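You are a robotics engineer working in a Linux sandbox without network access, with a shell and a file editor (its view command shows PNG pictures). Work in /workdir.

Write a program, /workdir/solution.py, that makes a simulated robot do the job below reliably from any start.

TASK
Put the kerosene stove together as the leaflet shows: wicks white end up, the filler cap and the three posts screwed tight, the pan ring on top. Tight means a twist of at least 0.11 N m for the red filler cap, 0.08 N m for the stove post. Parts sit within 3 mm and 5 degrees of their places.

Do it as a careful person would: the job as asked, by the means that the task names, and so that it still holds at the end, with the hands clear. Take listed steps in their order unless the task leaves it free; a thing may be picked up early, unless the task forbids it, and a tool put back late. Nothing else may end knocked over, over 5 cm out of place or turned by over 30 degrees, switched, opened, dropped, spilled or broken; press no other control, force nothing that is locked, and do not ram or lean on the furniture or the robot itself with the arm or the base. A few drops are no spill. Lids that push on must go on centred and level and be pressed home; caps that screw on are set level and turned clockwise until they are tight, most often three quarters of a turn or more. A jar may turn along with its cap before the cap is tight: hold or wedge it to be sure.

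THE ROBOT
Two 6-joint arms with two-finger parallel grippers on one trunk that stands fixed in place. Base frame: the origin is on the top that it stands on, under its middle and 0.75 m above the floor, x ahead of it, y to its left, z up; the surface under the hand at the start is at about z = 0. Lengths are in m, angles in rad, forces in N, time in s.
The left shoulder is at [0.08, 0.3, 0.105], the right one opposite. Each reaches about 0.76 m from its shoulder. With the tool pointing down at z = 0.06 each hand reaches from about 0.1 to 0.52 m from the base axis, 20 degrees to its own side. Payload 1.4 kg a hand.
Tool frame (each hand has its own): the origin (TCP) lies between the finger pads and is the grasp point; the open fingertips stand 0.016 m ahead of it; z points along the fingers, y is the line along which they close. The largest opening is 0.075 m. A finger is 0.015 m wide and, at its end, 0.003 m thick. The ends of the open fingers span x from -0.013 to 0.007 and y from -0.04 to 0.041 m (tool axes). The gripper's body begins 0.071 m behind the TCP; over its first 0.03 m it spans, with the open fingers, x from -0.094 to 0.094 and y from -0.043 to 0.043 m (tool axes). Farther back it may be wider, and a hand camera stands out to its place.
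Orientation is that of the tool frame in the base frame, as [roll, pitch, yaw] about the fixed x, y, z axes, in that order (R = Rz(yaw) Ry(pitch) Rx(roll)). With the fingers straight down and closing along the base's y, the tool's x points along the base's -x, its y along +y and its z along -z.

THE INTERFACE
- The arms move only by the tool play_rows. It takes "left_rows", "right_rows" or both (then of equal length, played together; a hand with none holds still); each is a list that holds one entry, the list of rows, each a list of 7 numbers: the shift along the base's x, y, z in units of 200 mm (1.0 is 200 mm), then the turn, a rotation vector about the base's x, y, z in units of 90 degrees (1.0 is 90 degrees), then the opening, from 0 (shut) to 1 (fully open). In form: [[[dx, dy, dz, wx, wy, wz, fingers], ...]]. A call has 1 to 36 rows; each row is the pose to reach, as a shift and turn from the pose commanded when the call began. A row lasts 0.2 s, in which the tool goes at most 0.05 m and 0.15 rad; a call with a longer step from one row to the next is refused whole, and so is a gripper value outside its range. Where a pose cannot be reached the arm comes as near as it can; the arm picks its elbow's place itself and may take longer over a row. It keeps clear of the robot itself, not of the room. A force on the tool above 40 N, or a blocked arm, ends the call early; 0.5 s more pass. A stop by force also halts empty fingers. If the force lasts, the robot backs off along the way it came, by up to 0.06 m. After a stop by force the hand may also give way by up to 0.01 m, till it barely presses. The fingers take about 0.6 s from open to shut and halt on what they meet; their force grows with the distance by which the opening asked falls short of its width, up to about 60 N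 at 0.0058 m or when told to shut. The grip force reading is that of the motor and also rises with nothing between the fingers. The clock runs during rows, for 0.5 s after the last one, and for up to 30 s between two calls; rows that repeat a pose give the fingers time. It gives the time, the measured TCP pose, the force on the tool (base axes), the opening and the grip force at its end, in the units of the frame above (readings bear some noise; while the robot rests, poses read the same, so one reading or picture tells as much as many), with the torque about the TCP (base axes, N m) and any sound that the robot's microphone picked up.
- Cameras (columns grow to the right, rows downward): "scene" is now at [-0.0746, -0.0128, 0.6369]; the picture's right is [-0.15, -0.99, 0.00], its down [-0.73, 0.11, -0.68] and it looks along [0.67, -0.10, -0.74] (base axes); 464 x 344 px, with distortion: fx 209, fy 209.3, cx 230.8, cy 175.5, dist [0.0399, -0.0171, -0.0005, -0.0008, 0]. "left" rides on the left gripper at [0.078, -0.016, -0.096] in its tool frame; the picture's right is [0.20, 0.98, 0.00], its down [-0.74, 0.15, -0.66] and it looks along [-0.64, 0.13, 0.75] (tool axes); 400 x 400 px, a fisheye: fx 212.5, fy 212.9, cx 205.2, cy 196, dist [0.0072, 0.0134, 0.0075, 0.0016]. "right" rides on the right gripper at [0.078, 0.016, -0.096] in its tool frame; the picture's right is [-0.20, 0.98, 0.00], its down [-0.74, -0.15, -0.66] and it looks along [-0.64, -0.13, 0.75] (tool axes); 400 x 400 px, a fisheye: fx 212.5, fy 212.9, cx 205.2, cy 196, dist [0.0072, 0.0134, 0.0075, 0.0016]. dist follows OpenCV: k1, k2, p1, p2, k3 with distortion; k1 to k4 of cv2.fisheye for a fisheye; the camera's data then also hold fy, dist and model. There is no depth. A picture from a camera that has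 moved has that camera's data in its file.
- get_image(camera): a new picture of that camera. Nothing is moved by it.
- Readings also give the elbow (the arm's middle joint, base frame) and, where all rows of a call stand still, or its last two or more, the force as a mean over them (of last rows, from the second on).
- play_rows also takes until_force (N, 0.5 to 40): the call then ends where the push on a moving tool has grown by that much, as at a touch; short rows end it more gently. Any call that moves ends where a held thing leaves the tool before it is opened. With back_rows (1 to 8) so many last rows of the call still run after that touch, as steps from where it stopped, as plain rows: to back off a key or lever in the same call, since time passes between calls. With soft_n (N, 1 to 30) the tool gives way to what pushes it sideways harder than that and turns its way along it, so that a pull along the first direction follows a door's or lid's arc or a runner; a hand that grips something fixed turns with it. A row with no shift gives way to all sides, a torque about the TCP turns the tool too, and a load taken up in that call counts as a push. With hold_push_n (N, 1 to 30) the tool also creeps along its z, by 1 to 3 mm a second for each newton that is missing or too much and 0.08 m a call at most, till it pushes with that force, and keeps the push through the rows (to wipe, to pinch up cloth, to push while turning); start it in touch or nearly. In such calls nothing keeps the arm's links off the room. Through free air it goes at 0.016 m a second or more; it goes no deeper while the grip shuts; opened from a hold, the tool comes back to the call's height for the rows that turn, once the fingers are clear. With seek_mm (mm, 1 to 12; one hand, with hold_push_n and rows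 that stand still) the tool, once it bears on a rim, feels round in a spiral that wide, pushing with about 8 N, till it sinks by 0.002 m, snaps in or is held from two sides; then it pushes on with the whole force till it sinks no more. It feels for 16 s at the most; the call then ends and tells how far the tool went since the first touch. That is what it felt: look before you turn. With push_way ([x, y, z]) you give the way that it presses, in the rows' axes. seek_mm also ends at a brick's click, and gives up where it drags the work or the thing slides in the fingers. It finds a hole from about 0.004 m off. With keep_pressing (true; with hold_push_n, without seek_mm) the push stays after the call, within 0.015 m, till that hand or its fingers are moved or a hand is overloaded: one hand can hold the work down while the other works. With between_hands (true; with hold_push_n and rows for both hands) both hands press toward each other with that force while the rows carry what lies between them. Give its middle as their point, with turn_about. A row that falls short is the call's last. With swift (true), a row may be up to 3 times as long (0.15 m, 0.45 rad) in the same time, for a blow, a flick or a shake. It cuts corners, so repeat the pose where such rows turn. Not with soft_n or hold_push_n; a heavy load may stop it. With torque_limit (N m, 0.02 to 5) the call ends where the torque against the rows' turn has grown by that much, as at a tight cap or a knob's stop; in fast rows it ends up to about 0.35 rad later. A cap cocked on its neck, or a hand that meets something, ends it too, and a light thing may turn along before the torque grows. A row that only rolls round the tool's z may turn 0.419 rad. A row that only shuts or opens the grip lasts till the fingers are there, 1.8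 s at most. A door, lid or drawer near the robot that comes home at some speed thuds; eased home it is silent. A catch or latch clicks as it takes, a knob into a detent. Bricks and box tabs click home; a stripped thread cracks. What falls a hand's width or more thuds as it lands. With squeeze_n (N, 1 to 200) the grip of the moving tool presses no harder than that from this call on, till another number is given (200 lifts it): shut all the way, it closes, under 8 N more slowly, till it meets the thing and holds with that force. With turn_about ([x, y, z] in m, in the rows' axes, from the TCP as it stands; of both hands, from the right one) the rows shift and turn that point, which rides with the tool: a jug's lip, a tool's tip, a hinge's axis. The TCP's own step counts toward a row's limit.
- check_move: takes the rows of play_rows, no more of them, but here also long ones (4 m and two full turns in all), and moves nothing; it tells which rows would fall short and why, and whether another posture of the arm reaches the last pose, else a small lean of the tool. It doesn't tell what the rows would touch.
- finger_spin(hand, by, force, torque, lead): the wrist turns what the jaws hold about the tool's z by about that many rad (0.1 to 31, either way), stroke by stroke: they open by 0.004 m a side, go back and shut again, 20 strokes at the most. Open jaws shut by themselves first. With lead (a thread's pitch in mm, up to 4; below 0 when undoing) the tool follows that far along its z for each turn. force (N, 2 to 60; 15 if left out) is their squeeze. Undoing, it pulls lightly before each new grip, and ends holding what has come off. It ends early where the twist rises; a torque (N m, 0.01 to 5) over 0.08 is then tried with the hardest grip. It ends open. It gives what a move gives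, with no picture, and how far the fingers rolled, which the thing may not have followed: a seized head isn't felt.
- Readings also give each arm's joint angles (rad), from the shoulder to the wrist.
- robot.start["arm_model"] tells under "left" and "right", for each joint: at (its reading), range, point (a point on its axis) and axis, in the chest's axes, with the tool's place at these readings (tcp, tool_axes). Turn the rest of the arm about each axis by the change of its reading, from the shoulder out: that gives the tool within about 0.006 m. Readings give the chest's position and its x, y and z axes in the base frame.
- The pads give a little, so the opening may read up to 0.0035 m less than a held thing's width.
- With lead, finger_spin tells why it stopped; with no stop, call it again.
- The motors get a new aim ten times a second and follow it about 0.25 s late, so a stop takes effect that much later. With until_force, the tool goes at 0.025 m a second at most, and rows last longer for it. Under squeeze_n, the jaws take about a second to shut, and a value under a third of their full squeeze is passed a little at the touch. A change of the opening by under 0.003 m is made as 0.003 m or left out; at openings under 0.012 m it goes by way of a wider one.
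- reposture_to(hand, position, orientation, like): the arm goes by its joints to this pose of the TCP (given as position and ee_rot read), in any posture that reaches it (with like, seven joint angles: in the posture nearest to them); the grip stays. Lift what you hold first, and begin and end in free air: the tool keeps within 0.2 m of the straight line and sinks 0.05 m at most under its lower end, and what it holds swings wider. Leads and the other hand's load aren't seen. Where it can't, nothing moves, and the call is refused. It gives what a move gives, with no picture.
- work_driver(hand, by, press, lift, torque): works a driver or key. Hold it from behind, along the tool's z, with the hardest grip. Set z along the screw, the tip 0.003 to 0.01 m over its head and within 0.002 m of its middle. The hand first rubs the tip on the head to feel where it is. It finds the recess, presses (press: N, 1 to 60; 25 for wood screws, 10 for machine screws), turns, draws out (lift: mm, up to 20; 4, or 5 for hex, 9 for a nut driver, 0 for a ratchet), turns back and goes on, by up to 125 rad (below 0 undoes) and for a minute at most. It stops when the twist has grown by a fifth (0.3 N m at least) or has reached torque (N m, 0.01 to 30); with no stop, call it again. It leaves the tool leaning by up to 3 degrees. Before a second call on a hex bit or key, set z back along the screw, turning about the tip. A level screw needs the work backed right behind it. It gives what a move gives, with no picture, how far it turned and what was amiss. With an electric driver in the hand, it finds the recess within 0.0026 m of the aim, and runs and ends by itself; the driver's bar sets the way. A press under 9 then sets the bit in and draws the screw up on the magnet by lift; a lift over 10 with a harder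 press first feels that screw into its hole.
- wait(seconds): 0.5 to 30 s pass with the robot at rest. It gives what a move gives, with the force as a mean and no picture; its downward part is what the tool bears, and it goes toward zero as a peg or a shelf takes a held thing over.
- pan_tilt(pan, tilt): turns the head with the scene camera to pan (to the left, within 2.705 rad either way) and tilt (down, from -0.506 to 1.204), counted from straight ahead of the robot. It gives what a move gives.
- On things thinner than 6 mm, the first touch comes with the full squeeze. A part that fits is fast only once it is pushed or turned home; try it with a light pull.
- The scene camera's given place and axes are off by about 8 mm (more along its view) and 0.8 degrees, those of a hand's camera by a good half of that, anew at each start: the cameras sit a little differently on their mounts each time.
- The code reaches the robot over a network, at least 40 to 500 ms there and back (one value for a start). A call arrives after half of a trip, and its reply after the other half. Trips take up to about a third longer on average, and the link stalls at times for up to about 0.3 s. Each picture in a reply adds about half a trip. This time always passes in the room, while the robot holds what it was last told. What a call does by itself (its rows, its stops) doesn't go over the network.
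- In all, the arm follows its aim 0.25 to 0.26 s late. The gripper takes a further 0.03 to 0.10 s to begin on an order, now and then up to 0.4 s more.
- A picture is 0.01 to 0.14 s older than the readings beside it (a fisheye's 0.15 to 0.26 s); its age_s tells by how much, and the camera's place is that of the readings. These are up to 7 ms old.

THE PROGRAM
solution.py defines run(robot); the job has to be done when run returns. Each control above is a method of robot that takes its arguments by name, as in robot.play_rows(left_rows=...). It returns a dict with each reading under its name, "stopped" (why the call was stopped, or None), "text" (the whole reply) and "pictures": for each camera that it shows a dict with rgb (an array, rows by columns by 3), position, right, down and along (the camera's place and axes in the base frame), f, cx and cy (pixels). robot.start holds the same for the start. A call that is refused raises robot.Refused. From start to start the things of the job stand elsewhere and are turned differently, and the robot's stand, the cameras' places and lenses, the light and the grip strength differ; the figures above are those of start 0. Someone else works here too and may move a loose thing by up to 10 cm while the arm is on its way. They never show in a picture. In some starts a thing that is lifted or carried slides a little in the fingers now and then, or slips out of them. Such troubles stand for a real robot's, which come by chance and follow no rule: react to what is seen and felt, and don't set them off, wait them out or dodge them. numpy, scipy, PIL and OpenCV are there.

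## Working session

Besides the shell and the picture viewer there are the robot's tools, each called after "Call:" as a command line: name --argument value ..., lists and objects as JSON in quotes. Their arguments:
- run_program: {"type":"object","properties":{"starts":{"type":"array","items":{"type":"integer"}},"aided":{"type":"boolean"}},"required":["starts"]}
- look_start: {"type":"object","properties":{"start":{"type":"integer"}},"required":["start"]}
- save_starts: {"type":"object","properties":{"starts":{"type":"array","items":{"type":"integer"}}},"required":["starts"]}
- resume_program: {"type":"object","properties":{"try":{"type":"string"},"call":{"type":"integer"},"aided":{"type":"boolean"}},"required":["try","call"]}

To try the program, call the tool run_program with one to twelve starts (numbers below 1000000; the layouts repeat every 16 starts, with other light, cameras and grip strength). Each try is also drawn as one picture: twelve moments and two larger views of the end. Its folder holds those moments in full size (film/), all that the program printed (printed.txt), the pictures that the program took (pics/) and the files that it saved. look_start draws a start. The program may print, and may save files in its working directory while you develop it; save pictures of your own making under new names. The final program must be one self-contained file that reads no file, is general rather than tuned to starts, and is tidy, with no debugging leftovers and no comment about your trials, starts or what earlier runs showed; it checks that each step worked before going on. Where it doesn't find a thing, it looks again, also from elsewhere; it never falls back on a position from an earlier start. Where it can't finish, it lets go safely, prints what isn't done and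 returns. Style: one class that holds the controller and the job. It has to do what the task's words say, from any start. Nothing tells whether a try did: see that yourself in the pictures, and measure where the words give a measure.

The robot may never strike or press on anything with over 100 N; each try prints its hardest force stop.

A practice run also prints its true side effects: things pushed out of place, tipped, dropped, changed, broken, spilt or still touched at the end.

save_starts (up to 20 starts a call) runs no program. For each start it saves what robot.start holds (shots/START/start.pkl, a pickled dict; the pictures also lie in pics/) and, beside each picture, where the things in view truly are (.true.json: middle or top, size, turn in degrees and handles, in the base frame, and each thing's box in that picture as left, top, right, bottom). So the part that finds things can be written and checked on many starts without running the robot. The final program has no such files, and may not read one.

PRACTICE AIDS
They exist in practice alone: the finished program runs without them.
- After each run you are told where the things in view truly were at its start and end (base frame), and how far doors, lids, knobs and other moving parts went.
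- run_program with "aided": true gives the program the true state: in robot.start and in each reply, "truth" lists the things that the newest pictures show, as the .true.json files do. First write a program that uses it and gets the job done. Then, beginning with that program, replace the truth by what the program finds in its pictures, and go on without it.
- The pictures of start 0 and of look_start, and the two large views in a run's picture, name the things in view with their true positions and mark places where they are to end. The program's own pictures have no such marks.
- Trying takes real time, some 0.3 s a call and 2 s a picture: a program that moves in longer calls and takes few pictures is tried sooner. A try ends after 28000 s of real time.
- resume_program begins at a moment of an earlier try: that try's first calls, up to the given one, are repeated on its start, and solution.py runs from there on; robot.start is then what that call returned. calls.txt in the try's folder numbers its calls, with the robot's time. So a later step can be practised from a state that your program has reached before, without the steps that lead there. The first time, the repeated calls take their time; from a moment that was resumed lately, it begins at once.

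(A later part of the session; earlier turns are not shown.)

```bash
cd /workdir && cat src/i_hand.py src/j_job.py
```

```text
    # Handling parts

    def ease(self, arm, poses, heights, gap, ignore=None):
        """How well the hand can take each of the poses and come down to it: clear of things and of its joints' limits."""
        q, margin = joints_for(arm, raised(poses[..., None, :, :], np.array(heights)))
        room = np.full(margin.shape, -1.0)
        room[margin > 0] = self.room(arm, q[margin > 0], hand_balls(arm, gap), ignore)
        room, margin, roll = room.min(-1), margin.min(-1), np.abs(q[..., 5]).max(-1)
        return (np.minimum(room / 0.015, 1) + 2 * np.minimum(room / 0.004 - 1, 0) - 0.1 * roll ** 2
                + np.minimum(margin, 0.3) + 4 * np.minimum(margin - 0.2, 0) + 20 * np.minimum(margin - 0.08, 0))

    def plan(self, arm, body, site):
        """The best way for an arm to take a part and to put it at its site: the grip, and how both are turned."""
        hold = HOLDS[body.kind]
        turns = yawed(np.arange(0, 2 * np.pi - 0.01, SYMMETRY.get(body.kind, 10 * DEG)))
        sites = site @ (turns if body.kind == "ring" else yawed(np.arange(36) * 10 * DEG))
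        if body.kind == "ring":
            spots = [(polar(0.058, FINS[0], hold.height), FINS[0] + flip) for flip in (0, np.pi)]
        else:
            spots = [([0, side * hold.wall, hold.height], 0.0) for side in ((-1, 1) if hold.wall else (0,))]
        options = []
        for pitch in hold.pitches:
            for place, heading in spots:
                grip = pointing(place, heading, pitch) @ make_pose(-PINCH)
                taking = self.ease(arm, body.pose @ turns @ grip, (0, 0.04), hold.opening, body)
                putting = self.ease(arm, self.tank.pose @ sites @ grip, (hold.rest, hold.entry + 0.01, hold.over), hold.release, body)
                sweep = 0
                if hold.thread:
                    turning = self.ease(arm, self.tank.pose @ sites @ grip, (hold.seat, hold.rest), hold.release, body)
                    wide, short = [np.min([np.roll(turning, k) for k in range(-n, n + 1)], 0) for n in (6, 3)]
                    putting, sweep = np.minimum(putting, np.maximum(wide, short - 0.8)), (wide > short - 0.8) * 60 + 60
                best = putting.argmax()
                score = min(taking.max(), putting[best]) + 0.2 * (taking.max() + putting[best]) + min(2 * arm.side * spot(body.pose)[1], 0.2)
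                options.append(Data(score=score, arm=arm, body=body, grip=grip, turn=turns[taking.argmax()], site=sites[best],
                                    sweep=np.broadcast_to(sweep, len(sites))[best] * DEG, screwed=False))
        return max(options, key=lambda option: option.score)

    def pick(self, plan):
        """Grips a loose part."""
        arm, body, hold = plan.arm, plan.body, HOLDS[plan.body.kind]
        body.pose = body.pose @ plan.turn
        arm.opening = hold.opening
        self.make_way(arm, body.pose @ plan.grip)
        self.travel(arm, raised(body.pose @ plan.grip, 0.04))
        view = self.look(arm)
        track(body, [view], self.world(), spread(0.0018, 0.001, rise=0.0005, yaw=0.03 * (body.kind in SYMMETRY)))
        if certainty(body, [view], self.world()) < CERTAIN:
            self.forget(body)
            raise RuntimeError(f"the {hold.name} isn't where it was")
        body.origin, goal = body.pose, body.pose @ plan.grip
        self.glide(arm, raised(goal, 0.002), 0.5)
        self.settle(arm, goal, PINCH, 0.0018)
        self.set_fingers(arm, 0.0, squeeze_n=hold.squeeze)
        self.forget(body)
        if not self.grips(arm, body):
            raise RuntimeError(f"the {arm.hand} hand missed the {hold.name}")
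        slip = move_between(inverse(plan.grip), inverse(tool_pose(arm)) @ body.pose)
        arm.held, arm.grip = body, moved(inverse(plan.grip), slip * [1, 0, 1, 0, 1, 0])

    def lift_clear(self, arm):
        """Raises the held part off the board, out of the rack or off the stove."""
        foot = within(self.tank.pose, spot(tool_pose(arm) @ arm.grip))
        level = HOLDS[arm.held.kind].over if np.hypot(*foot[:2]) < 0.12 else spot(arm.held.origin)[2] - BOARD_LEVEL + 0.045
        self.lift(arm, max(level - foot[2], 0.005))

    def goal(self, arm, site, level):
        """The tool's pose that brings the held part's foot to a level over its site."""
        return self.tank.pose @ raised(site, level) @ inverse(arm.grip)

    def dip(self, arm, q, depth):
        """The joint angles that lower the part by the shoulder alone, which keeps it in line better than all joints do."""
        pose, pivots, axes = true_chain(arm, q)
        return q - AXES[1] * depth / jacobian(spot(pose @ arm.grip), pivots, axes)[2, 1]

    def line_up(self, arm, site, backdrops):
        """Brings the held part to where a dip takes it into its guide."""
        hold = HOLDS[arm.held.kind]
        for _ in range(4):
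            self.find_held(arm, *backdrops)
            height = np.clip(within(self.tank.pose, spot(arm.held.pose))[2] - hold.entry, hold.hover - 0.006, hold.hover)
            goal = tool_pose(arm, self.dip(arm, joints_for(arm, self.goal(arm, site, hold.entry), arm.q)[0], -height))
            miss = np.linalg.norm(move_between(arm.held.pose, goal @ arm.grip) * [1, 1, 0.5, 0.05, 0.05, 0.02])
            if miss > 0.006:
                self.glide(arm, goal, 0.3)
            self.settle(arm, goal, spot(arm.grip), hold.play, hold.levers)
            if miss < 0.002 + hold.play:
                return

    def put(self, plan):
        """Brings the held part to its site and lowers it onto its guide."""
        arm, body, site, hold = plan.arm, plan.body, plan.site, HOLDS[plan.body.kind]
        stops = joints_for(arm, np.array([self.goal(arm, site, level) for level in (hold.entry, hold.over)]))[0]
        self.watch(self.other(arm), plan, stops)
        behind = self.look(self.other(arm))
        self.travel(arm, self.goal(arm, site, hold.over))
        body.pose = tool_pose(arm) @ arm.grip
        before = self.see_stove(arm)
        if not (before.sure or self.see_stove(self.other(arm)).sure):
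            raise RuntimeError("the stove isn't where it was")
        if hold.over > hold.entry + 0.04:
            before.pose = eye_pose(arm)
            track(body, [before], self.world(), self.grip_spread(arm))
            arm.grip = inverse(tool_pose(arm)) @ body.pose
        body.turned, depth = 0.0, hold.entry - hold.rest
        for attempt in range(4):
            aside = moved(site, np.r_[polar(0.0008 * (attempt > 1), 2.1 * attempt), 0, 0, 0])
            self.glide(arm, self.goal(arm, aside, hold.entry + hold.hover), 0.5)
            self.line_up(arm, aside, (before, behind))
            height = within(self.tank.pose, spot(tool_pose(arm) @ arm.grip))[2] - hold.entry
            self.follow(arm, np.array([arm.q, self.dip(arm, arm.q, height + 0.006)]), 0.15, free=False)
            self.glide(arm, self.goal(arm, aside, hold.rest - 0.003), 0.3, free=False)
            self.find_held(arm, before, behind)
            miss = move_between(raised(site, hold.entry), inverse(self.tank.pose) @ body.pose)
            if -miss[2] > max(0.4 * depth, depth - 0.008) and np.hypot(*miss[:2]) < 0.004:
                return
        raise RuntimeError(f"the {hold.name} won't go on")

    def let_go(self, arm, opening):
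        arm.held = None
        self.set_fingers(arm, opening)
        self.lift(arm, 0.04)
        arm.bias = np.eye(4)

    def set_down(self, arm):
        """Puts the held part back where it was taken from."""
        body, arm.bias = arm.held, np.eye(4)
        goal = body.origin @ inverse(arm.grip)
        self.make_way(arm, goal)
        self.travel(arm, raised(goal, 0.04))
        self.glide(arm, raised(goal, 0.001), 0.4)
        body.pose = body.origin
        self.loose.append(body)
        self.let_go(arm, HOLDS[body.kind].opening)

    def swing(self, plan, end, pace, **options):
        """Swings the hand round a screwed part's axis, to an angle from the middle of its sweep; tells how far it went."""
        def angle():
            return yaw_of(inverse(self.tank.pose @ plan.site) @ tool_pose(plan.arm) @ plan.arm.grip)

        hold, start = HOLDS[plan.body.kind], angle()
        level = np.interp(plan.body.turned, [0, hold.thread], [hold.rest, hold.seat])
        goals = self.goal(plan.arm, plan.site @ yawed(np.linspace(start, end, 16)), level)
        self.trace(plan.arm, goals, pace, free=False, **options)
        return start - angle()

    def stroke(self, plan, sweep, pace, **options):
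        """Turns a part clockwise, with a new grip unless it has just been set on; tells how far the hand went."""
        arm, body, hold = plan.arm, plan.body, HOLDS[plan.body.kind]
        if body.turned:
            arm.opening = hold.release
            self.swing(plan, sweep / 2, 3.2, swift=True)
        arm.opening = 0.0
        angle = self.swing(plan, -sweep / 2, pace, **options)
        body.turned += max(angle, 0.05)
        if not self.grips(arm, body):
            raise RuntimeError(f"the {arm.hand} hand has lost its grip on the {hold.name}")
        return angle

    def screw(self, plan):
        """Runs a part down its thread with a light grip, and turns it on with a firm one until the twist rises.

        Joint friction can mimic that rise, above all as a stroke sets out. So two short strokes without a limit follow,
        in which the firm grip slides round the tight part.
        """
        body, hold = plan.body, HOLDS[plan.body.kind]
        self.park(self.other(plan.arm))
        plan.arm.held = None
        self.loose.append(body)
        while body.turned + plan.sweep < hold.thread - 10 * DEG:
            self.stroke(plan, plan.sweep, 2.4, swift=True, squeeze_n=15)
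        while body.turned < hold.thread + hold.slippage:
            angle = self.stroke(plan, plan.sweep if body.turned < hold.thread else 60 * DEG, 1.2, squeeze_n=30, torque_limit=TIGHT)
            if "torque" in str(self.reply["stopped"]):
                self.stroke(plan, hold.slippage / 6, 1.2, squeeze_n=30)
                if angle > 10 * DEG:
                    break
        self.stroke(plan, hold.slippage / 6, 1.2, squeeze_n=30)
        plan.screwed = True

    # The job

    def forget(self, body):
        self.loose = [other for other in self.loose if other is not body]

    def lacks(self, kind):
        bodies = self.world() + [arm.held for arm in self.arms if arm.held]
        return sum(body.kind == kind for body in bodies) < sum(step[0] == kind for step in STEPS)

    def near(self, place, site, distance):
        return np.hypot(*within(self.tank.pose @ site, place)[:2]) < distance

    def check_seat(self, plan):
        """Looks for a part at its site. It counts as fitted if it sits right, and as loose if it is there otherwise."""
        body, hold = plan.body, HOLDS[plan.body.kind]
        self.forget(body)
        seat = body.pose = self.tank.pose @ raised(plan.site, hold.seat)
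        views = [self.see_stove(arm) for arm in self.arms]
        track(body, views, self.world(), spread(0.0012, 0.012, rise=0.003, yaw=0.2 * (body.kind == "post")))
        miss = move_between(seat, body.pose)
        if certainty(body, views, self.world()) < CERTAIN:
            print(f"the {hold.name} isn't at its site")
            return False
        if miss[2] > 0.003 or np.hypot(*miss[:2]) > 0.004 or np.hypot(*miss[3:5]) > 4 * DEG or (hold.thread and not plan.screwed):
            print(f"the {hold.name} isn't home")
            body.turned *= not plan.screwed
            self.loose.append(body)
            return False
        body.pose = seat @ yawed(miss[5])
        self.fitted.append(body)
        self.follow_stove(views)
        return True

    def choose(self, kind, site, last_seen):
        """The best plan for the next part of a kind; one that is at the site already comes first."""
        found = self.look_for(kind, last_seen) if self.lacks(kind) else []
        bodies = [body for body in self.loose if body.kind == kind]
        if not bodies:
            raise RuntimeError(f"no {HOLDS[kind].name} is to be found")
        there = [body for body in bodies if self.near(spot(body.pose), site, 0.015)]
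        plan = max((self.plan(arm, body, site) for arm in self.arms for body in there or found or bodies), key=lambda plan: plan.score)
        plan.on_thread = bool(there and HOLDS[kind].thread)
        if plan.on_thread:
            plan.body.pose, plan.turn = self.tank.pose @ raised(plan.site, within(self.tank.pose, spot(plan.body.pose))[2]), np.eye(4)
        return plan

    def back_off(self, plan):
        """Gets clear after a mishap and makes sure of where the stove is."""
        arm = plan.arm
        if arm.held:
            self.lift_clear(arm)
        elif arm.opening == 0 or spot(tool_pose(arm))[2] < 0.2:
            self.let_go(arm, max(arm.opening, HOLDS[plan.body.kind].release))
        arm.bias = np.eye(4)
        self.find_stove()

    def mount(self, kind, site):
        """Fetches a part of a kind and fits it at its site, with a few tries."""
        hold, plan, last_seen = HOLDS[kind], None, spot(self.tank.pose)
        for attempt in range(7):
            try:
                if plan:
                    last_seen = spot(tool_pose(plan.arm))
                    self.back_off(plan)
                    if attempt in (2, 4) and plan.arm.held:
                        self.set_down(plan.arm)
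                    if self.lacks(kind) and self.near(last_seen, site, 0.09):
                        self.watch(plan.arm, plan, self.other(plan.arm).q[None])
                        if self.check_seat(plan):
                            return
                if not (plan and plan.arm.held):
                    plan = self.choose(kind, site, last_seen)
                    self.pick(plan)
                    if not plan.on_thread:
                        self.lift_clear(plan.arm)
                if not plan.on_thread:
                    self.put(plan)
                if hold.thread:
                    self.screw(plan)
                self.let_go(plan.arm, hold.release)
                if self.check_seat(plan):
                    return
            except (RuntimeError, self.robot.Refused) as trouble:
                print(trouble)
        raise RuntimeError(f"the {hold.name} can't be fitted")

    def withdraw(self, arm):
        """Leaves a hand empty and clear of the stove."""
        for attempt in range(3):
            try:
                if attempt:
                    self.lift(arm, 0.02)
                if arm.held:
                    self.set_down(arm)
                elif arm.opening == 0:
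                    self.let_go(arm, arm.gap + 0.012)
                return self.park(arm)
            except (RuntimeError, self.robot.Refused) as trouble:
                print(trouble)

    def build(self):
        """Does the leaflet's steps in their order, and says which are left if one of them fails."""
        try:
            self.survey(self.learn_arms())
            for kind, place in STEPS:
                self.mount(kind, make_pose(place * [1, 1, 0]))
        except (RuntimeError, self.robot.Refused) as trouble:
            print(f"Stopped: {trouble}. Not fitted:", ", ".join(HOLDS[kind].name for kind, _ in STEPS[len(self.fitted):]))
        else:
            print("The stove is assembled.")
        for arm in self.arms if self.tank else ():
            self.withdraw(arm)


def run(robot):
    StoveBuilder(robot).build()
```

```bash
cd /workdir && cat dev/harness.py dev/full.py dev/w.py dev/seg.sh dev/sub.py; ls runs 2>/dev/null | tail -20; ls
```

```text
# ---- dev harness (not part of the solution) ----
import pickle, time, os, glob, traceback
np.set_printoptions(precision=4, suppress=True, linewidth=170, legacy='1.25')
LOG = []
def say(*a):
    with open('log.txt', 'a') as f: __import__('builtins').print('[%d]' % Spy.count, *a, file=f)
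class Spy:
    count = 0
    def __init__(s, robot): s.robot = robot; s.start = robot.start; s.Refused = robot.Refused; s.last = robot.start; s.truth = robot.start.get('truth')
    def __getattr__(s, name):
        def call(**kw):
            o = getattr(s.robot, name)(**kw); Spy.count += 1
            d = dict(o)
            if d.get('pictures'): d['pictures'] = {c: {**p, 'rgb': cv2.imencode('.png', np.asarray(p['rgb'], np.uint8))[1]} for c, p in d['pictures'].items()}
            with open('log.pkl', 'ab') as f: pickle.dump((Spy.count, name, kw, d), f)
            LOG.append(name)
            if 'left_position' in o: s.last = o
            if o.get('truth'): s.truth = o['truth']
            odd = {k: o[k] for k in o if k not in s.start and k not in ('taken', 'truth') and 'joints allow' not in k and 'mean force' not in k or k == 'stopped' and o[k]}
            if odd: say('  !!', name, odd)
            return o
        return call
def checkpoint(b, name):
    pickle.dump((Spy.count, {k: v for k, v in b.__dict__.items() if k not in ('robot', 'reply')}), open(f'cp_{name}.pkl', 'wb')); say('checkpoint', name)
def restore(robot, path):
    b = StoveBuilder.__new__(StoveBuilder); Spy.count, d = pickle.load(open(path, 'rb')); b.__dict__.update(d); b.robot = robot; b.reply = robot.start
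    for body in b.world() + [a.held for a in b.arms if a.held]: body.shape = SHAPES[body.kind]
    return b
def watch(name, after=None):
    f = getattr(StoveBuilder, name)
    def g(self, *a, **k):
        n, t = Spy.count, time.process_time(); r = f(self, *a, **k)
        say(name, 'calls', Spy.count - n, 'cpu %.1f' % (time.process_time() - t), after(self, r, *a, **k) if after else ''); return r
    setattr(StoveBuilder, name, g)
def mm(m): return (np.r_[m[:3] * 1000, m[3:] / DEG]).round(1)
def run(robot):
    spy = Spy(robot); t = time.time(); pickle.dump(robot.start, open('log.pkl', 'wb'))
    try: experiment(spy)
    except Exception: say(traceback.format_exc()); print(traceback.format_exc()[-600:])
    finally:
        print('calls', Spy.count, 'pics', LOG.count('get_image'), 'real', round(time.time() - t), 'cpu', round(time.process_time()), 'MB', __import__('resource').getrusage(0).ru_maxrss // 1000)
NAMES = {'wick tube':'wick','wide pierced sleeve':'wide','narrow pierced sleeve':'narrow','black pan ring':'ring','heat shield':'shield','flame spreader':'spreader','red filler cap':'cap','stove post':'post'}
def START(): return int(os.getcwd().split('start')[-1].split('_')[0].split('/')[0])
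def known_layout(b):
    B = lambda k, x, y, z=0.: make_body(k, b.tank.pose @ make_pose([x - .32, y, z]))
    b.loose = []; b.add_loose([B('cap', .365, .185), B('narrow', .255, -.245), B('wide', .27, -.355), B('shield', .385, .32), B('spreader', .23, -.165), B('ring', .44, -.275)] + [B('post', .487, y) for y in (.08, 0, -.08)] + [B('wick', .26, .17 + .042 * i, .027) for i in range(6)])
def part(b, kind): return [x for x in b.loose if x.kind == kind][0]
def tell(b, name):
    T = [t for t in b.robot.truth or [] if NAMES.get(t['name'], 'tank') == name and t['name'] in list(NAMES) + ['stove tank']]
    say('   truth', name, [{k: v for k, v in t.items() if k not in ('name', 'size', 'box')} for t in T if np.hypot(t['centre'][0] - .32, t['centre'][1]) < .16])
VIEWS = []
def keep_views(b, tag, views, bodies):
    import copy
    VIEWS.append((Spy.count, tag, [Data(**{k: (v.astype(np.uint8) if k == 'rgb' else v) for k, v in w.__dict__.items() if k not in ('smooth', 'grain', 'arm')}) for w in views], [Data(kind=x.kind, pose=x.pose) for x in bodies], [Data(kind=x.kind, pose=x.pose) for x in b.world()]))
    with open('views.pkl', 'ab') as f: pickle.dump(VIEWS.pop(), f)
    return ''
def az(T): return round(yaw_of(T @ yawed(np.pi)) / DEG)
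def rel(b, pose): return mm(move_between(np.eye(4), inverse(b.tank.pose) @ pose))
def truth_near(b, body):
    T = b.robot.truth or []; tank = [t for t in T if t['name'] == 'stove tank']
    T = [t for t in T if NAMES.get(t['name']) == body.kind]
    if not T or not tank: return ''
    c = np.array(tank[0]['centre'][:2]); t = min(T, key=lambda t: np.linalg.norm(t['centre'][:2] - c - within(b.tank.pose, spot(body.pose))[:2]))
    return 'TRUE', ((t['centre'][:2] - c) * 1000).round(), round(t['foot_top_z'][0] * 1000 - 9), 'tilt', t['tilt'], 'yaw', t['yaw'], 'tank', c, tank[0]['yaw']
def standard_watches():
    G = globals(); R = []
    def wrap(name, after):
        f = G[name]
        def g(*a, **k):
            r = f(*a, **k); after(r, *a, **k); return r
        G[name] = g
    wrap('register', lambda r, view, *a: R.append('%s%d/%d' % ('' if r else 'UNSURE', view.matched, view.visible)))
    def regs(): out = 'reg ' + ' '.join(R[-4:]); R.clear(); return out
    C = []
    wrap('certainty', lambda r, body, views, world: C.append((r, views, body.pose)))
    G['print'] = lambda *a, **k: (say('PRINT', *a), __import__('builtins').print(*a, **k))
    watch('travel', lambda b, r, arm, goal: (arm.hand, mm(move_between(goal, tool_pose(arm)))[:3], 't', b.robot.last['time_s']))
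    watch('glide', lambda b, r, arm, goal, *a, **k: (arm.hand, r, mm(move_between(goal, tool_pose(arm)))))
    watch('lift', lambda b, r, arm, h: (arm.hand, round(h, 3), 'z', spot(tool_pose(arm))[2].round(3)))
    watch('settle', lambda b, r, arm, goal, point, *a: mm(move_between(goal @ make_pose(point), tool_pose(arm) @ make_pose(point))))
    watch('set_fingers', lambda b, r, arm, *a, **k: (arm.hand, 'gap', arm.gap, b.robot.last[arm.hand + '_grasp_force']))
    watch('stroke', lambda b, r, P, *a, **k: (not b.reply['stopped'], round(r / DEG), 'F' if 'torque_limit' in k else '' if 'swift' in k else 'X', round(P.body.turned / DEG), 'gap', P.arm.gap, mm(move_between(b.tank.pose @ raised(P.site, HOLDS[P.body.kind].seat), tool_pose(P.arm) @ P.arm.grip))[:5], 't', b.robot.last['time_s']))
    watch('survey', lambda b, r, v: [(x.kind, rel(b, x.pose)[:2]) for x in b.loose if x.kind != 'rack'])
    watch('look_for', lambda b, r, kind, p: [(x.kind, rel(b, x.pose)) for x in b.loose if x.kind == kind])
    watch('find_stove', lambda b, r: (mm(move_between(np.eye(4), b.tank.pose)), regs()))
    f = StoveBuilder.pick
    def pick(b, P):
        x = P.body; say('=== PICK', x.kind, P.arm.hand, 'score %.2f' % P.score, 'pitch %.0f' % (np.arccos(-P.grip[2, 2]) / DEG), 'az', az(x.pose @ P.turn @ P.grip), az(P.site @ P.grip), 'sweep', round(P.sweep / DEG), rel(b, x.pose)[:3], 't', b.robot.last['time_s']); C.clear()
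        try: f(b, P)
        finally:
            if C: say('picked', 'cert %.2f' % C[-1][0], rel(b, x.pose), 'gap', P.arm.gap, truth_near(b, x)[:5], keep_views(b, 'pick', C[-1][1], [x]))
    StoveBuilder.pick = pick
    watch('find_held', lambda b, r, arm, *a: (regs(), [(v.matched, v.visible) for v in r], 'at', rel(b, arm.held.pose), 'pinch', mm(np.r_[within(arm.grip, PINCH), 0, 0, 0])[:3], truth_near(b, arm.held)[:5], keep_views(b, 'held', r, [arm.held])))
    watch('put', lambda b, r, P: ('t', b.robot.last['time_s']))
    g = StoveBuilder.check_seat
    def seat(b, P):
        C.clear(); S = b.tank.pose @ raised(P.site, HOLDS[P.body.kind].seat)
        try: return g(b, P)
        finally:
            if C: say('SEAT', P.body.kind, regs(), 'cert %.2f' % C[-1][0], mm(move_between(S, C[-1][2])), truth_near(b, P.body), 'mine', mm(move_between(np.eye(4), b.tank.pose))[[0, 1, 5]], 't', b.robot.last['time_s'], keep_views(b, 'seat', C[-1][1], [P.body]))
    StoveBuilder.check_seat = seat
    m = StoveBuilder.mount
    def mount(b, kind, site): checkpoint(b, 'step%d' % len(b.fitted)); m(b, kind, site)
    StoveBuilder.mount = mount
def experiment(robot):
    standard_watches(); StoveBuilder(robot).build()
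import pickle,glob,time,sys,json,os
open('/workdir/tmp/all.py','w').write(''.join(open(_f).read() for _f in sorted(glob.glob('/workdir/src/[a-z]_*.py')))); exec(compile(open('/workdir/tmp/all.py').read(),'/workdir/tmp/all.py','exec'))
sys.path.insert(0,'/workdir/dev'); from mont import mont; from zoom import zoom
np.set_printoptions(precision=4,suppress=True,linewidth=170,legacy='1.25')
def start(i): return pickle.load(open(f'/workdir/shots/{i}/start.pkl','rb'))
def truth(i): return json.load(open(glob.glob(f'/workdir/shots/{i}/pics/*scene.true.json')[0]))['things']
def draw(v,bodies,world=None,box=None,s=3,gamma=.65,spacing=3,mask=True,size=None):
    H,W=v.rgb.shape[:2]; x0,y0,x1,y1=[int(a) for a in (box or (0,0,W,H))]; x0=max(x0,0);y0=max(y0,0)
    if size: s=size/(x1-x0)
    z=zoom(v.rgb.astype(np.uint8),x0,y0,x1,y1,s,gamma,0); C=[(255,0,255),(0,255,255),(255,255,0),(255,0,0),(0,80,255)]
    for i,b in enumerate(bodies):
        P=shown(b,v,world or bodies,spacing)[0]
        if not len(P): continue
        for u,w in project(v,P[in_sight(v,P)] if mask else P): cv2.circle(z,(int((u-x0+.5)*s*16-8),int((w-y0+.5)*s*16-8)),13,C[i%5],-1,cv2.LINE_AA,4)
    return z
def around(v,p,r=50):
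    u,w=project(v,np.array(p)); u=int(np.clip(u,r,v.rgb.shape[1]-r)); w=int(np.clip(w,r,v.rgb.shape[0]-r)); return (u-r,w-r,u+r,w+r)

def lastrun(k=-1): return sorted(glob.glob('/workdir/runs/*'),key=lambda p:(int(os.path.basename(p).split('_')[0]),os.path.getmtime(p)))[k]
def mm(m): return (np.r_[m[:3] * 1000, m[3:] / DEG]).round(1)
def show(ims,cols=3,labels=None): mont(ims,'/workdir/tmp/a.png',cols,labels=labels)
def stream(path):
    with open(path,'rb') as f:
        while True:
            try: yield pickle.load(f)
            except EOFError: return
def load(run): return [(n,tag,views,[make_body(x.kind,x.pose) for x in bodies],[make_body(x.kind,x.pose) for x in world]) for n,tag,views,bodies,world in stream(f'/workdir/runs/{run}/views.pkl')]
def load_log(run):
    L=list(stream(f'/workdir/runs/{run}/log.pkl'))
    if len(L)==1 and isinstance(L[0],tuple): return L[0]
    for l in L[1:]:
        for p in (l[3].get('pictures') or {}).values(): p['rgb']=cv2.imdecode(p['rgb'],1)
    return L[0],L[1:]
def revive(v):
    w=make_view(dict(rgb=v.rgb,right=v.pose[:3,0],down=v.pose[:3,1],along=v.pose[:3,2],position=spot(v.pose),f=v.focal[0],fy=v.focal[1],cx=v.centre[0],cy=v.centre[1],dist=v.dist,model='fisheye' if v.fisheye else ''))
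    w.free=v.free.copy(); return w
NAMES = {'wick tube':'wick','wide pierced sleeve':'wide','narrow pierced sleeve':'narrow','black pan ring':'ring','heat shield':'shield','flame spreader':'spreader','red filler cap':'cap','stove post':'post','stove tank':'tank'}
def builder(run,cp='step0'):
    b=StoveBuilder.__new__(StoveBuilder); n,d=pickle.load(open(f'/workdir/runs/{run}/cp_{cp}.pkl','rb')); b.__dict__.update(d)
    for x in b.world(): x.halo=0; x.shape=SHAPES[x.kind]
    for a in b.arms: a.adrift=False; a.used=np.arange(7)!=2
    return b
def all_views(run,upto=1e9,since=0):
    """every hand picture of a run as (call, view), posed by the calibrated arms"""
    b=builder(run); st,LOG=load_log(run); out=[]
    for a in b.arms: a.q=a.rest
    for n,name,kw,o in LOG:
        if n>upto: break
        if 'left_position' in o:
            for a in b.arms: a.q=joints_for(a,read_pose(o,a.hand),a.q,as_read=True)[0]; a.gap=o[a.hand+'_finger_gap']
        if name=='get_image' and kw['camera']!='scene' and n>=since:
            b.robot=Data(get_image=lambda camera:o); v=b.look(b.arms[kw['camera']=='right']); v.truth=o.get('truth'); v.tool=[tool_pose(a) for a in b.arms]; out.append((n,v))
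    return b,st,out
def true_bodies(b,things):
    T=[t for t in things if t['name']=='stove tank'][0]; base=b.tank.pose@make_pose([-T['centre'][0],-T['centre'][1],-.009])
    return [make_body(NAMES[t['name']],base@yawed((t['yaw']+90)*DEG,[*t['centre'][:2],t['foot_top_z'][0]])) for t in things if t['name'] in NAMES and t['name']!='stove tank']
def scatter(series,xr,yr,title='',size=260,step=(10,5),line=False):
    im=np.full((size,size,3),255,np.uint8); X=lambda x:int((x-xr[0])/(xr[1]-xr[0])*size); Y=lambda y:int(size-(y-yr[0])/(yr[1]-yr[0])*size)
    for x in np.arange(np.ceil(xr[0]/step[0])*step[0],xr[1],step[0]): cv2.line(im,(X(x),0),(X(x),size),(120,)*3 if abs(x)<1e-9 else (225,)*3)
    for y in np.arange(np.ceil(yr[0]/step[1])*step[1],yr[1],step[1]): cv2.line(im,(0,Y(y)),(size,Y(y)),(120,)*3 if abs(y)<1e-9 else (225,)*3)
    for s,c in zip(series,[(200,0,0),(0,0,220),(0,150,0),(200,120,0),(150,0,150),(0,150,150)]):
        for x,y in s: cv2.circle(im,(X(x),Y(y)),2,c,-1)
    cv2.putText(im,title,(25,12),0,.4,(0,0,0)); cv2.rectangle(im,(0,0),(size-1,size-1),(0,0,0)); return im
#!/bin/sh
# seg.sh RUN FROMCALL TOCALL [width]: the log between two calls
awk -v a=$2 -v b=$3 '{n=substr($1,2)+0; if(n>=a && n<=b) print}' /workdir/runs/$1/log.txt | sed -E "s/array//g; s/ cpu [0-9.]+//; s/[][(),']//g; s/ +/ /g; s/ None//; s/calls /c/" | cut -c1-${4:-170}
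def sub(path, *pairs):
    s=open(path).read()
    for a,b in pairs:
        assert s.count(a)==1,(path,a,s.count(a))
        s=s.replace(a,b)
    open(path,'w').write(s)
013_start20
013_start21
013_start22
013_start24
013_start27
013_start28
013_start29
013_start31
015_start32
015_start33
015_start34
015_start35
015_start36
015_start37
015_start38
015_start39
015_start41
015_start43
015_start44
015_start47
build.sh
dev
old
pics
runs
shots
solution.py
src
start0
tmp
```

```bash
cd /workdir && grep -h "SEAT" runs/015_*/log.txt | grep -v "SEAT wick\|SEAT cap" | sed -E "s/array//g; s/[][(),']//g; s/ +/ /g" | sort -k3,3 -s | cut -c1-175
```

```text
274 SEAT narrow reg 279/424 403/547 cert 0.63 0.4 -0.7 0.3 0.1 0. -0. TRUE 0. -1. 100 tilt 0 yaw 60.0 tank 0.319 -0.048 -91.0 mine 318.5 -47.6 -0.8 t 662.2 
277 SEAT narrow reg 297/437 399/545 cert 0.64 0.8 -0.3 0.4 0.1 -0.1 -0. TRUE 1. 0. 100 tilt 0 yaw 50.0 tank 0.319 0. -90.0 mine 328.6 -8.8 0. t 592.0 
290 SEAT narrow reg 335/444 372/531 cert 0.59 0.5 0.2 0.3 -0. 0.1 -0. TRUE 1. 1. 100 tilt 0 yaw 49.0 tank 0.319 0. -90.0 mine 328.6 1.2 -0.9 t 612.4 
317 SEAT narrow reg 281/424 377/510 cert 0.56 -0.6 -0.3 0.3 0.1 0.2 0. TRUE 0. 0. 100 tilt 0 yaw 51.0 tank 0.319 0. -90.0 mine 327.5 3.8 0.9 t 684.0 
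268 SEAT narrow reg 303/453 397/544 cert 0.63 0.2 0.6 0. -0. 0.1 -0. TRUE 0. 1. 100 tilt 0 yaw 60.0 tank 0.319 -0.049 -91.0 mine 334.8 -57.1 -0.3 t 595.1 
309 SEAT narrow reg 318/436 411/552 cert 0.65 0.6 -0.5 0.4 0.1 -0. -0. TRUE 1. 0. 100 tilt 0 yaw 51.0 tank 0.319 0. -90.0 mine 318.9 5.7 1.3 t 681.4 
290 SEAT narrow reg 280/453 389/528 cert 0.64 0.7 -0.6 0.2 0. -0. -0. TRUE 0. -1. 100 tilt 0 yaw 48.0 tank 0.319 0.001 -91.0 mine 314.7 -8.7 -1.1 t 615.8 
358 SEAT narrow reg 320/421 410/552 cert 0.64 0.2 -0.4 0.5 0.1 0.1 -0. TRUE 1. 0. 100 tilt 0 yaw 41.0 tank 0.319 0. -90.0 mine 316.9 6.4 1.3 t 705.3 
299 SEAT narrow reg 309/443 350/520 cert 0.64 0.6 -0.3 0. -0.1 0.3 -0. TRUE 0. 0. 100 tilt 0 yaw 50.0 tank 0.32 -0.001 -90.0 mine 303.2 -8.3 0.1 t 662.2 
268 SEAT narrow reg 283/426 411/550 cert 0.61 -0.4 -1. -0. -0.3 0.3 -0. TRUE 0. -1. 100 tilt 0 yaw 68.0 tank 0.269 0.001 -91.0 mine 275.4 6.8 -1.7 t 564.7 
302 SEAT narrow reg 279/443 374/515 cert 0.56 0.5 -0.4 0.2 0.1 0.1 -0. TRUE 0. 0. 100 tilt 0 yaw 29.0 tank 0.319 0.05 -91.0 mine 318.9 54.9 -0.7 t 687.7 
256 SEAT narrow reg 291/405 420/558 cert 0.64 -0.1 -1.1 0.3 -0.1 0.1 -0. TRUE 0. 0. 100 tilt 0 yaw 69.0 tank 0.273 0. -93.0 mine 269.5 1.3 -2.5 t 655.4 
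406 SEAT post reg 125/164 UNSURE9/9 cert 0.59 -0.6 2.6 -1.6 -0. -0.1 0.2 TRUE 90. -1. 64 tilt 0 yaw -110.0 tank 0.319 -0.048 -91.0 mine 317.1 -45. -1.4 t 1025.8 
462 SEAT post reg 275/366 234/290 cert 0.65 -0.6 -0.4 -1.8 0.1 -0.2 0.2 TRUE -43. 79. 64 tilt 0 yaw -83.0 tank 0.32 -0.047 -91.0 mine 318.9 -46.5 -1.3 t 1233.6 
515 SEAT post reg 204/267 272/409 cert 0.57 2.1 0.3 -2.9 -0.1 0.3 -15.9 TRUE -48. -76. 64 tilt 0 yaw -111.0 tank 0.32 -0.045 -92.0 mine 317.8 -44.4 -2.1 t 1433.0 
426 SEAT post reg 166/207 UNSURE10/11 cert 0.69 -0.6 0.5 -0.9 0. -0.2 -1.3 TRUE 90. 0. 64 tilt 0 yaw -110.0 tank 0.32 0. -90.0 mine 327.7 -8.7 0.2 t 958.7 
484 SEAT post reg 270/358 193/242 cert 0.64 0.1 -1.3 -1.8 -0.1 -0.2 -1.5 TRUE -46. 77. 64 tilt 0 yaw -82.0 tank 0.32 0. -90.0 mine 329. -9.5 0.3 t 1155.6 
539 SEAT post reg 258/341 307/446 cert 0.56 1.3 -0.6 -2.4 -0.3 0.2 -13.1 TRUE -45. -78. 64 tilt 0 yaw -98.0 tank 0.32 0. -90.0 mine 329.5 -9.8 -0.1 t 1343.2 
415 SEAT post reg UNSURE28/49 122/170 cert 0.69 0.8 1.6 -1.9 0.2 0.2 -0.3 TRUE 90. -1. 64 tilt 0 yaw -71.0 tank 0.32 0.001 -90.0 mine 329.1 2.2 -0.4 t 956.0 
483 SEAT post reg 321/379 174/235 cert 0.62 0. -0.1 -1.8 0. -0.1 0.8 TRUE -44. 79. 64 tilt 0 yaw -80.0 tank 0.322 0. -91.0 mine 330.4 1.3 -1.1 t 1167.2 
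565 SEAT post reg 302/364 306/442 cert 0.59 6.7 3.3 -2.9 0.9 -0.9 -12.1 TRUE -46. -77. 64 tilt 0 yaw -100.0 tank 0.322 0.001 -91.0 mine 330.4 1.3 -1.1 t 1435.8 
635 SEAT post reg 298/364 312/433 cert 0.58 6.1 2.9 -4.1 -0.2 0.3 -10.8 TRUE -47. -77. 64 tilt 0 yaw -100.0 tank 0.322 0.001 -91.0 mine 330.4 2.2 -1.7 t 1694.3 
732 SEAT post reg 304/363 320/446 cert 0.60 0.5 -1.4 -1.5 0.3 -0.4 -11.4 TRUE -48. -76. 64 tilt 0 yaw -101.0 tank 0.32 0. -92.0 mine 328.8 1.3 -2.8 t 2023.4 
469 SEAT post reg UNSURE35/61 136/189 cert 0.68 0.4 1.5 -1.1 0.1 0.2 57.9 TRUE 90. 0. 64 tilt 0 yaw -72.0 tank 0.32 0. -90.0 mine 328.3 3. 0.6 t 1078.1 
555 SEAT post reg 215/279 120/141 cert 0.63 -0.5 -0.7 -0.9 -0.4 -0.4 2. TRUE -43. 79. 64 tilt 0 yaw -89.0 tank 0.32 0.001 -91.0 mine 327.8 5.3 -0.1 t 1357.2 
640 SEAT post reg 76/93 192/260 cert 0.62 -1.1 0.7 -0.7 0.5 -0.4 -1.6 TRUE -46. -77. 64 tilt 0 yaw -83.0 tank 0.32 0.002 -91.0 mine 329.2 3.7 0.2 t 1635.1 
414 SEAT post reg 132/165 221/266 cert 0.21 7.4 -4.1 -3.7 2.7 2.3 78.3 TRUE 138. -59. -4 tilt 90 yaw 169.0 tank 0.32 -0.049 -90.0 mine 333.5 -55.4 -0.4 t 811.6 
413 SEAT post reg UNSURE27/58 127/170 cert 0.65 1.3 2.6 -1.3 -0. 0.1 -0.5 TRUE 90. -1. 64 tilt 0 yaw -70.0 tank 0.32 0.001 -90.0 mine 317.5 5. 1.5 t 975.5 
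471 SEAT post reg 300/391 186/235 cert 0.60 -0.9 -0.7 -1.9 -0. -0.2 -1.4 TRUE -44. 78. 64 tilt 0 yaw -82.0 tank 0.322 -0.001 -91.0 mine 319.8 4.4 1. t 1180.0 
559 SEAT post reg 287/350 341/449 cert 0.54 2.2 0.4 -2.3 0. 0.1 -12.9 TRUE -48. -76. 64 tilt 0 yaw -100.0 tank 0.322 0. -92.0 mine 321. 4.1 0. t 1425.1 
485 SEAT post reg 122/172 UNSURE12/12 cert 0.62 -0.2 0.6 -2. 0.1 -0.3 -3.2 TRUE 90. 0. 64 tilt 0 yaw -112.0 tank 0.32 0.001 -91.0 mine 312.8 -8.2 -1.7 t 1063.8 
546 SEAT post reg 246/354 187/250 cert 0.53 -1. -0.1 -1.3 -0. -0.2 -6. TRUE -44. 78. 64 tilt 0 yaw -71.0 tank 0.319 0.001 -90.0 mine 314. -8.3 -1.1 t 1273.0 
628 SEAT post reg 213/287 253/414 cert 0.53 2.8 -0.4 -2.6 -0.4 0.4 -15.2 TRUE -47. -77. 64 tilt 0 yaw -98.0 tank 0.318 0. -91.0 mine 311.6 -9.4 -1.7 t 1542.5 
495 SEAT post reg 58/76 134/164 cert 0.69 -0.9 -1. -1.3 -0.1 0.5 -1.8 TRUE 90. 0. 64 tilt 0 yaw -70.0 tank 0.321 0. -90.0 mine 318. 6. 1.6 t 1073.0 
555 SEAT post reg 290/372 186/224 cert 0.63 -1.1 -0.8 -1.9 -0.1 -0.1 -0.8 TRUE -44. 79. 64 tilt 0 yaw -80.0 tank 0.323 0. -91.0 mine 319.3 5.8 0.5 t 1277.8 
616 SEAT post reg 299/354 328/440 cert 0.62 1.5 -1. -1.9 0.1 -0.3 -10.9 TRUE -47. -77. 64 tilt 0 yaw -101.0 tank 0.323 0.001 -92.0 mine 319.1 7.3 -0.4 t 1480.2 
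442 SEAT post reg 144/179 UNSURE10/10 cert 0.62 -0.3 1.3 -1.8 -0.1 -0.2 1.7 TRUE 90. 1. 64 tilt 0 yaw -107.0 tank 0.32 -0.001 -90.0 mine 302.5 -8.5 -0.4 t 1036.6 
500 SEAT post reg 293/358 182/239 cert 0.59 -0.5 -0. -1.9 -0.3 -0.2 -5.4 TRUE -45. 78. 64 tilt 0 yaw -80.0 tank 0.321 -0.001 -90.0 mine 304.5 -8.2 -0.1 t 1243.2 
589 SEAT post reg 86/105 162/241 cert 0.67 -0.6 1.2 -0.9 0.5 -0.4 -3.8 TRUE -45. -78. 64 tilt 0 yaw -82.0 tank 0.321 -0.003 -89.0 mine 304.9 -10.7 0.8 t 1531.3 
374 SEAT post reg UNSURE45/62 98/131 cert 0.66 0.6 -2.1 -3.9 0.2 0. 59.8 TRUE 90. -1. 64 tilt 0 yaw -82.0 tank 0.269 0.002 -90.0 mine 273.6 6.1 0.4 t 845.9 
456 SEAT post reg 161/203 113/129 cert 0.63 0.4 -0. -0.8 -0.4 -0.5 1.7 TRUE -43. 79. 64 tilt 0 yaw -89.0 tank 0.269 0.003 -91.0 mine 274.8 7.8 -1.1 t 1110.3 
443 SEAT post reg UNSURE22/32 86/136 cert 0.66 0.9 1.8 -1.8 0.1 0.1 0.3 TRUE 90. 0. 64 tilt 0 yaw -62.0 tank 0.319 0.051 -90.0 mine 318.8 54.3 -0.6 t 1064.5 
522 SEAT post reg 197/296 101/117 cert 0.62 -0.9 -1.3 -0.7 -0.4 -0.5 -1.1 TRUE -44. 78. 64 tilt 0 yaw -91.0 tank 0.318 0.053 -91.0 mine 317.7 56.9 -1. t 1336.9 
579 SEAT post reg 295/407 292/423 cert 0.56 4.6 2. -5.1 -0.8 0.8 -15.7 TRUE -46. -78. 64 tilt 0 yaw -99.0 tank 0.318 0.053 -91.0 mine 317.7 56.9 -1. t 1538.1 
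631 SEAT post reg 303/404 316/433 cert 0.57 5.8 2.5 -4.1 0. 0.1 -13.3 TRUE -47. -76. 64 tilt 0 yaw -100.0 tank 0.317 0.051 -92.0 mine 317.3 55. -1.1 t 1753.3 
770 SEAT post reg 297/403 329/458 cert 0.59 6.4 3.4 -2.8 1.1 -1. -12.3 TRUE -47. -77. 64 tilt 0 yaw -100.0 tank 0.318 0.049 -91.0 mine 317.3 52.7 -0.7 t 2117.6 
826 SEAT post reg 299/402 329/447 cert 0.57 5.8 2.5 -3.9 -0.1 0.1 -13.4 TRUE -46. -77. 64 tilt 0 yaw -100.0 tank 0.318 0.048 -91.0 mine 317.3 50.6 -0.7 t 2330.8 
366 SEAT post reg UNSURE28/44 102/127 cert 0.73 1.5 -0.2 -1.5 0.2 0.3 -2.5 TRUE 89. -6. 64 tilt 0 yaw -74.0 tank 0.275 0.001 -93.0 mine 268.6 0.8 -0.4 t 976.7 
458 SEAT post reg 166/206 130/166 cert 0.61 2. 1.5 -2.5 -0.3 -0.2 5.9 TRUE -40. 81. 64 tilt 0 yaw -77.0 tank 0.274 0.003 -94.0 mine 268.9 3.4 -2.1 t 1282.6 
540 SEAT post reg 188/220 352/449 cert 0.60 1.3 -0.8 -2.6 -0.1 -0.1 -11.3 TRUE -51. -74. 64 tilt 0 yaw -94.0 tank 0.272 0.003 -95.0 mine 267.5 3.2 -4. t 1581.5 
721 SEAT ring reg 203/311 72/114 cert 0.51 1.2 1.1 -1.5 -1.1 -0.1 0. TRUE 0. 1. 202 tilt 0 yaw 28.0 tank 0.32 -0.045 -92.0 mine 318.6 -43.4 -2.5 t 1811.1 
601 SEAT ring reg 191/286 66/119 cert 0.59 -0.9 -0.6 -3. 0.9 0.9 -0. TRUE 0. 0. 202 tilt 0 yaw -90.0 tank 0.32 0. -90.0 mine 331.3 -9.2 0.7 t 1459.0 
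789 SEAT ring reg 94/185 66/127 cert 0.59 -0.8 1.7 -5. 0.9 -0. 0. TRUE 0. 1. 202 tilt 0 yaw -92.0 tank 0.32 0. -92.0 mine 329.2 1.6 -2.5 t 2133.6 
1007 SEAT ring reg 132/224 65/116 cert 0.48 0.9 -1.9 -3.5 -0.3 1.1 -0. TRUE 0. 0. 202 tilt 0 yaw -90.0 tank 0.32 0.002 -91.0 mine 328.4 7.7 -0.1 t 2250.9 
622 SEAT ring reg 110/189 80/127 cert 0.54 1.9 1.9 0. -0.3 -0.1 -0. TRUE 1. 1. 202 tilt 0 yaw -91.0 tank 0.322 0. -92.0 mine 320.2 6.1 -0.3 t 1552.6 
702 SEAT ring reg 156/254 UNSURE57/121 cert 0.55 -0.6 2.4 -1.8 -0.6 -0.8 0. TRUE 1. 1. 202 tilt 0 yaw -91.0 tank 0.318 0. -91.0 mine 312.9 -8.4 -1. t 1678.1 
692 SEAT ring reg 97/190 78/117 cert 0.52 0.3 1.7 0.5 0.1 0. 0. TRUE 1. 0. 202 tilt 0 yaw -91.0 tank 0.323 0.001 -92.0 mine 319.8 7.3 -0.3 t 1623.7 
611 SEAT ring reg 206/292 UNSURE55/115 cert 0.53 2.3 -1.3 -2.3 -0.5 -0.5 -0. TRUE 0. 0. 202 tilt 0 yaw -94.0 tank 0.272 0.003 -95.0 mine 268.7 5.1 -3.7 t 1733.9 
545 SEAT shield reg UNSURE105/364 284/524 cert 0.50 5. -1.5 0.7 0.3 0.2 0. TRUE 0. 0. 100 tilt 0 yaw -53.0 tank 0.32 -0.045 -92.0 mine 317.8 -44.4 -2.1 t 1492.1 
589 SEAT shield reg 352/579 UNSURE102/318 cert 0.65 -3.6 -7. 1.7 3.8 -0.1 0. TRUE -2. -12. 98 tilt 4 yaw -65.0 tank 0.32 -0.045 -92.0 mine 319.1 -43.4 -1.9 t 1578.4 
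640 SEAT shield reg 331/579 UNSURE121/313 cert 0.68 -2.7 -0.3 -2.1 -0.4 0.7 -0. TRUE 0. 0. 100 tilt 0 yaw -33.0 tank 0.32 -0.045 -92.0 mine 321.2 -46.4 -3. t 1663.7 
567 SEAT shield reg UNSURE158/415 293/520 cert 0.64 1.1 0.7 0.1 0.1 0.5 -0. TRUE 0. 0. 100 tilt 0 yaw -62.0 tank 0.32 0. -90.0 mine 330.2 -9.3 0.6 t 1393.5 
762 SEAT shield reg UNSURE88/294 378/673 cert 0.53 0.1 0.1 0.5 -0.1 0.5 -0. TRUE 0. 0. 100 tilt 0 yaw -66.0 tank 0.32 0. -92.0 mine 330.5 0.6 -2.7 t 2077.5 
668 SEAT shield reg UNSURE123/331 342/505 cert 0.54 -0.2 1.6 0.3 -0.3 -0.3 -0. TRUE 0. 0. 100 tilt 0 yaw -55.0 tank 0.32 0.002 -91.0 mine 329.1 4.7 -0.2 t 1691.8 
588 SEAT shield reg UNSURE184/437 UNSURE298/632 cert 0.53 1.2 0.4 -0.1 0. 0.4 -0. TRUE 0. 0. 100 tilt 0 yaw -51.0 tank 0.322 0. -92.0 mine 321. 4.1 0. t 1483.8 
671 SEAT shield reg UNSURE84/272 308/563 cert 0.58 0.4 0.6 0.1 -0.1 0.3 -0. TRUE 0. 0. 100 tilt 0 yaw -52.0 tank 0.318 0. -91.0 mine 312.5 -9.4 -0.6 t 1617.0 
658 SEAT shield reg UNSURE159/361 341/535 cert 0.66 1.4 0.8 -0.3 0.1 0.4 -0. TRUE 0. 0. 100 tilt 0 yaw -51.0 tank 0.323 0.001 -92.0 mine 320.6 6.8 0.2 t 1555.6 
568 SEAT shield reg UNSURE148/400 329/569 cert 0.52 1.7 2.1 0.5 0.3 0.4 0. TRUE 0. 0. 100 tilt 0 yaw -65.0 tank 0.272 0.003 -95.0 mine 266.8 3.6 -3.6 t 1644.8 
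320 SEAT spreader reg 202/236 173/191 cert 0.68 1.1 0.2 -0.9 -0.2 -0.3 0. TRUE 1. 0. 178 tilt 0 yaw 49.0 tank 0.319 -0.048 -91.0 mine 318.7 -47. -0.8 t 752.2 
330 SEAT spreader reg 210/241 152/169 cert 0.68 1.9 -0.1 -1. -0. -0.1 0. TRUE 2. 0. 178 tilt 0 yaw 20.0 tank 0.319 0. -90.0 mine 328.8 -9.2 0.5 t 679.1 
336 SEAT spreader reg 208/228 205/236 cert 0.67 1.7 -1.1 -1.1 -0. -0.3 0. TRUE 2. -1. 178 tilt 0 yaw 29.0 tank 0.319 0. -90.0 mine 328.7 1.3 -0.8 t 696.7 
383 SEAT spreader reg 199/228 185/206 cert 0.69 0.1 -0.5 -1. 0.2 -0.1 -0. TRUE 0. 0. 178 tilt 0 yaw 30.0 tank 0.319 0. -90.0 mine 327.4 3.3 0.2 t 801.0 
331 SEAT spreader reg 216/248 230/254 cert 0.67 -0.4 1.9 -1.2 -0.1 -0.3 -0. TRUE 0. 2. 178 tilt 0 yaw 37.0 tank 0.319 -0.049 -91.0 mine 334. -56.9 0.1 t 695.2 
354 SEAT spreader reg 191/229 184/201 cert 0.68 1. 0.3 -0.9 -0.2 -0.3 0. TRUE 1. 1. 178 tilt 0 yaw 22.0 tank 0.319 0. -90.0 mine 318.4 5.4 1.1 t 772.9 
337 SEAT spreader reg 191/230 179/205 cert 0.68 1.3 -0.1 -0.7 -0. -0.1 0. TRUE 1. 0. 178 tilt 0 yaw 30.0 tank 0.319 0.001 -91.0 mine 314. -9. -1.2 t 702.2 
412 SEAT spreader reg 215/233 195/209 cert 0.67 0.6 -0.1 -1. -0.1 -0. 0. TRUE 1. 0. 178 tilt 0 yaw 21.0 tank 0.319 0. -90.0 mine 316.5 6. 0.6 t 801.9 
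360 SEAT spreader reg 215/230 155/181 cert 0.68 1.5 0.5 -0.8 -0.1 -0.4 -0. TRUE 1. 1. 178 tilt 0 yaw 31.0 tank 0.32 -0.001 -90.0 mine 303.1 -8.9 0.1 t 768.2 
313 SEAT spreader reg 218/258 197/214 cert 0.60 0.7 -0.4 -1.3 -0.1 -0.2 0. TRUE 1. 0. 178 tilt 0 yaw 29.0 tank 0.269 0.001 -91.0 mine 275.2 7.4 -1.8 t 649.1 
362 SEAT spreader reg 204/252 178/204 cert 0.63 0.1 -0.5 -1.3 -0.2 -0.2 -0. TRUE 0. -1. 178 tilt 0 yaw -1.0 tank 0.319 0.05 -91.0 mine 318.2 53.7 -1.1 t 792.2 
310 SEAT spreader reg 215/241 198/215 cert 0.65 -1.1 0.6 -1.1 0. -0.1 0. TRUE -2. 1. 178 tilt 0 yaw -32.0 tank 0.273 0. -93.0 mine 269.3 1.7 -2.5 t 766.9 
294 SEAT wide reg 233/351 140/232 cert 0.55 -0.8 1.3 0.1 -0.2 0.4 0. TRUE -1. 1. 100 tilt 0 yaw 71.0 tank 0.319 -0.048 -91.0 mine 318.1 -47.7 -0.8 t 705.7 
304 SEAT wide reg 240/351 214/327 cert 0.64 0.8 1.7 -0.5 -0.1 -0. -0. TRUE 0. 1. 100 tilt 0 yaw 77.0 tank 0.319 0. -90.0 mine 329.5 -9.2 0.2 t 638.6 
311 SEAT wide reg 257/365 203/309 cert 0.62 -1.1 0.6 -0. -0.1 0.1 -0. TRUE -1. 1. 100 tilt 0 yaw 77.0 tank 0.319 0. -90.0 mine 329.2 1.1 -0.9 t 655.1 
358 SEAT wide reg 240/350 242/342 cert 0.59 -0.5 0.3 -0.3 -0.1 0.1 -0. TRUE -1. 0. 100 tilt 0 yaw 78.0 tank 0.319 0. -90.0 mine 327.7 3.8 1.1 t 757.3 
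296 SEAT wide reg 247/360 272/374 cert 0.69 -0.4 1. -0.1 -0.1 0. -0. TRUE 0. 1. 100 tilt 0 yaw 66.0 tank 0.319 -0.049 -91.0 mine 334.4 -56.9 -0.3 t 643.1 
330 SEAT wide reg 254/352 260/365 cert 0.69 -0.8 -1. -0. -0. 0.1 -0. TRUE -1. -1. 100 tilt 0 yaw 65.0 tank 0.319 0. -90.0 mine 319.7 5.6 1.3 t 727.5 
313 SEAT wide reg 225/350 228/338 cert 0.57 -1.6 0.8 0. -0.1 0.2 -0. TRUE -2. 1. 100 tilt 0 yaw 71.0 tank 0.319 0.001 -91.0 mine 314.2 -9.3 -1.1 t 661.5 
382 SEAT wide reg 253/351 261/369 cert 0.62 0. 0.1 -0.1 -0.1 -0. -0. TRUE 0. 0. 100 tilt 0 yaw 77.0 tank 0.319 0. -90.0 mine 317. 6.2 1.4 t 752.9 
325 SEAT wide reg 247/359 200/308 cert 0.69 -0.5 0.9 -0.3 0. 0. -0. TRUE -1. 1. 100 tilt 0 yaw 67.0 tank 0.32 -0.001 -90.0 mine 303.4 -8.5 0.2 t 711.7 
289 SEAT wide reg 235/352 261/367 cert 0.59 0.7 0.5 -0.1 -0.1 -0.1 -0. TRUE 0. 1. 100 tilt 0 yaw 103.0 tank 0.269 0.001 -91.0 mine 275.8 7.2 -1.8 t 608.2 
327 SEAT wide reg 239/373 192/306 cert 0.65 -0.3 0.9 -0.3 -0.2 0.1 0. TRUE -1. 1. 100 tilt 0 yaw 65.0 tank 0.319 0.05 -91.0 mine 318.6 54.5 -1. t 735.7 
282 SEAT wide reg 246/363 141/234 cert 0.65 -1.2 -0.2 0.2 -0.4 0.3 -0. TRUE -1. 1. 100 tilt 0 yaw 43.0 tank 0.273 0. -93.0 mine 269.5 0.8 -2.6 t 713.0 
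```

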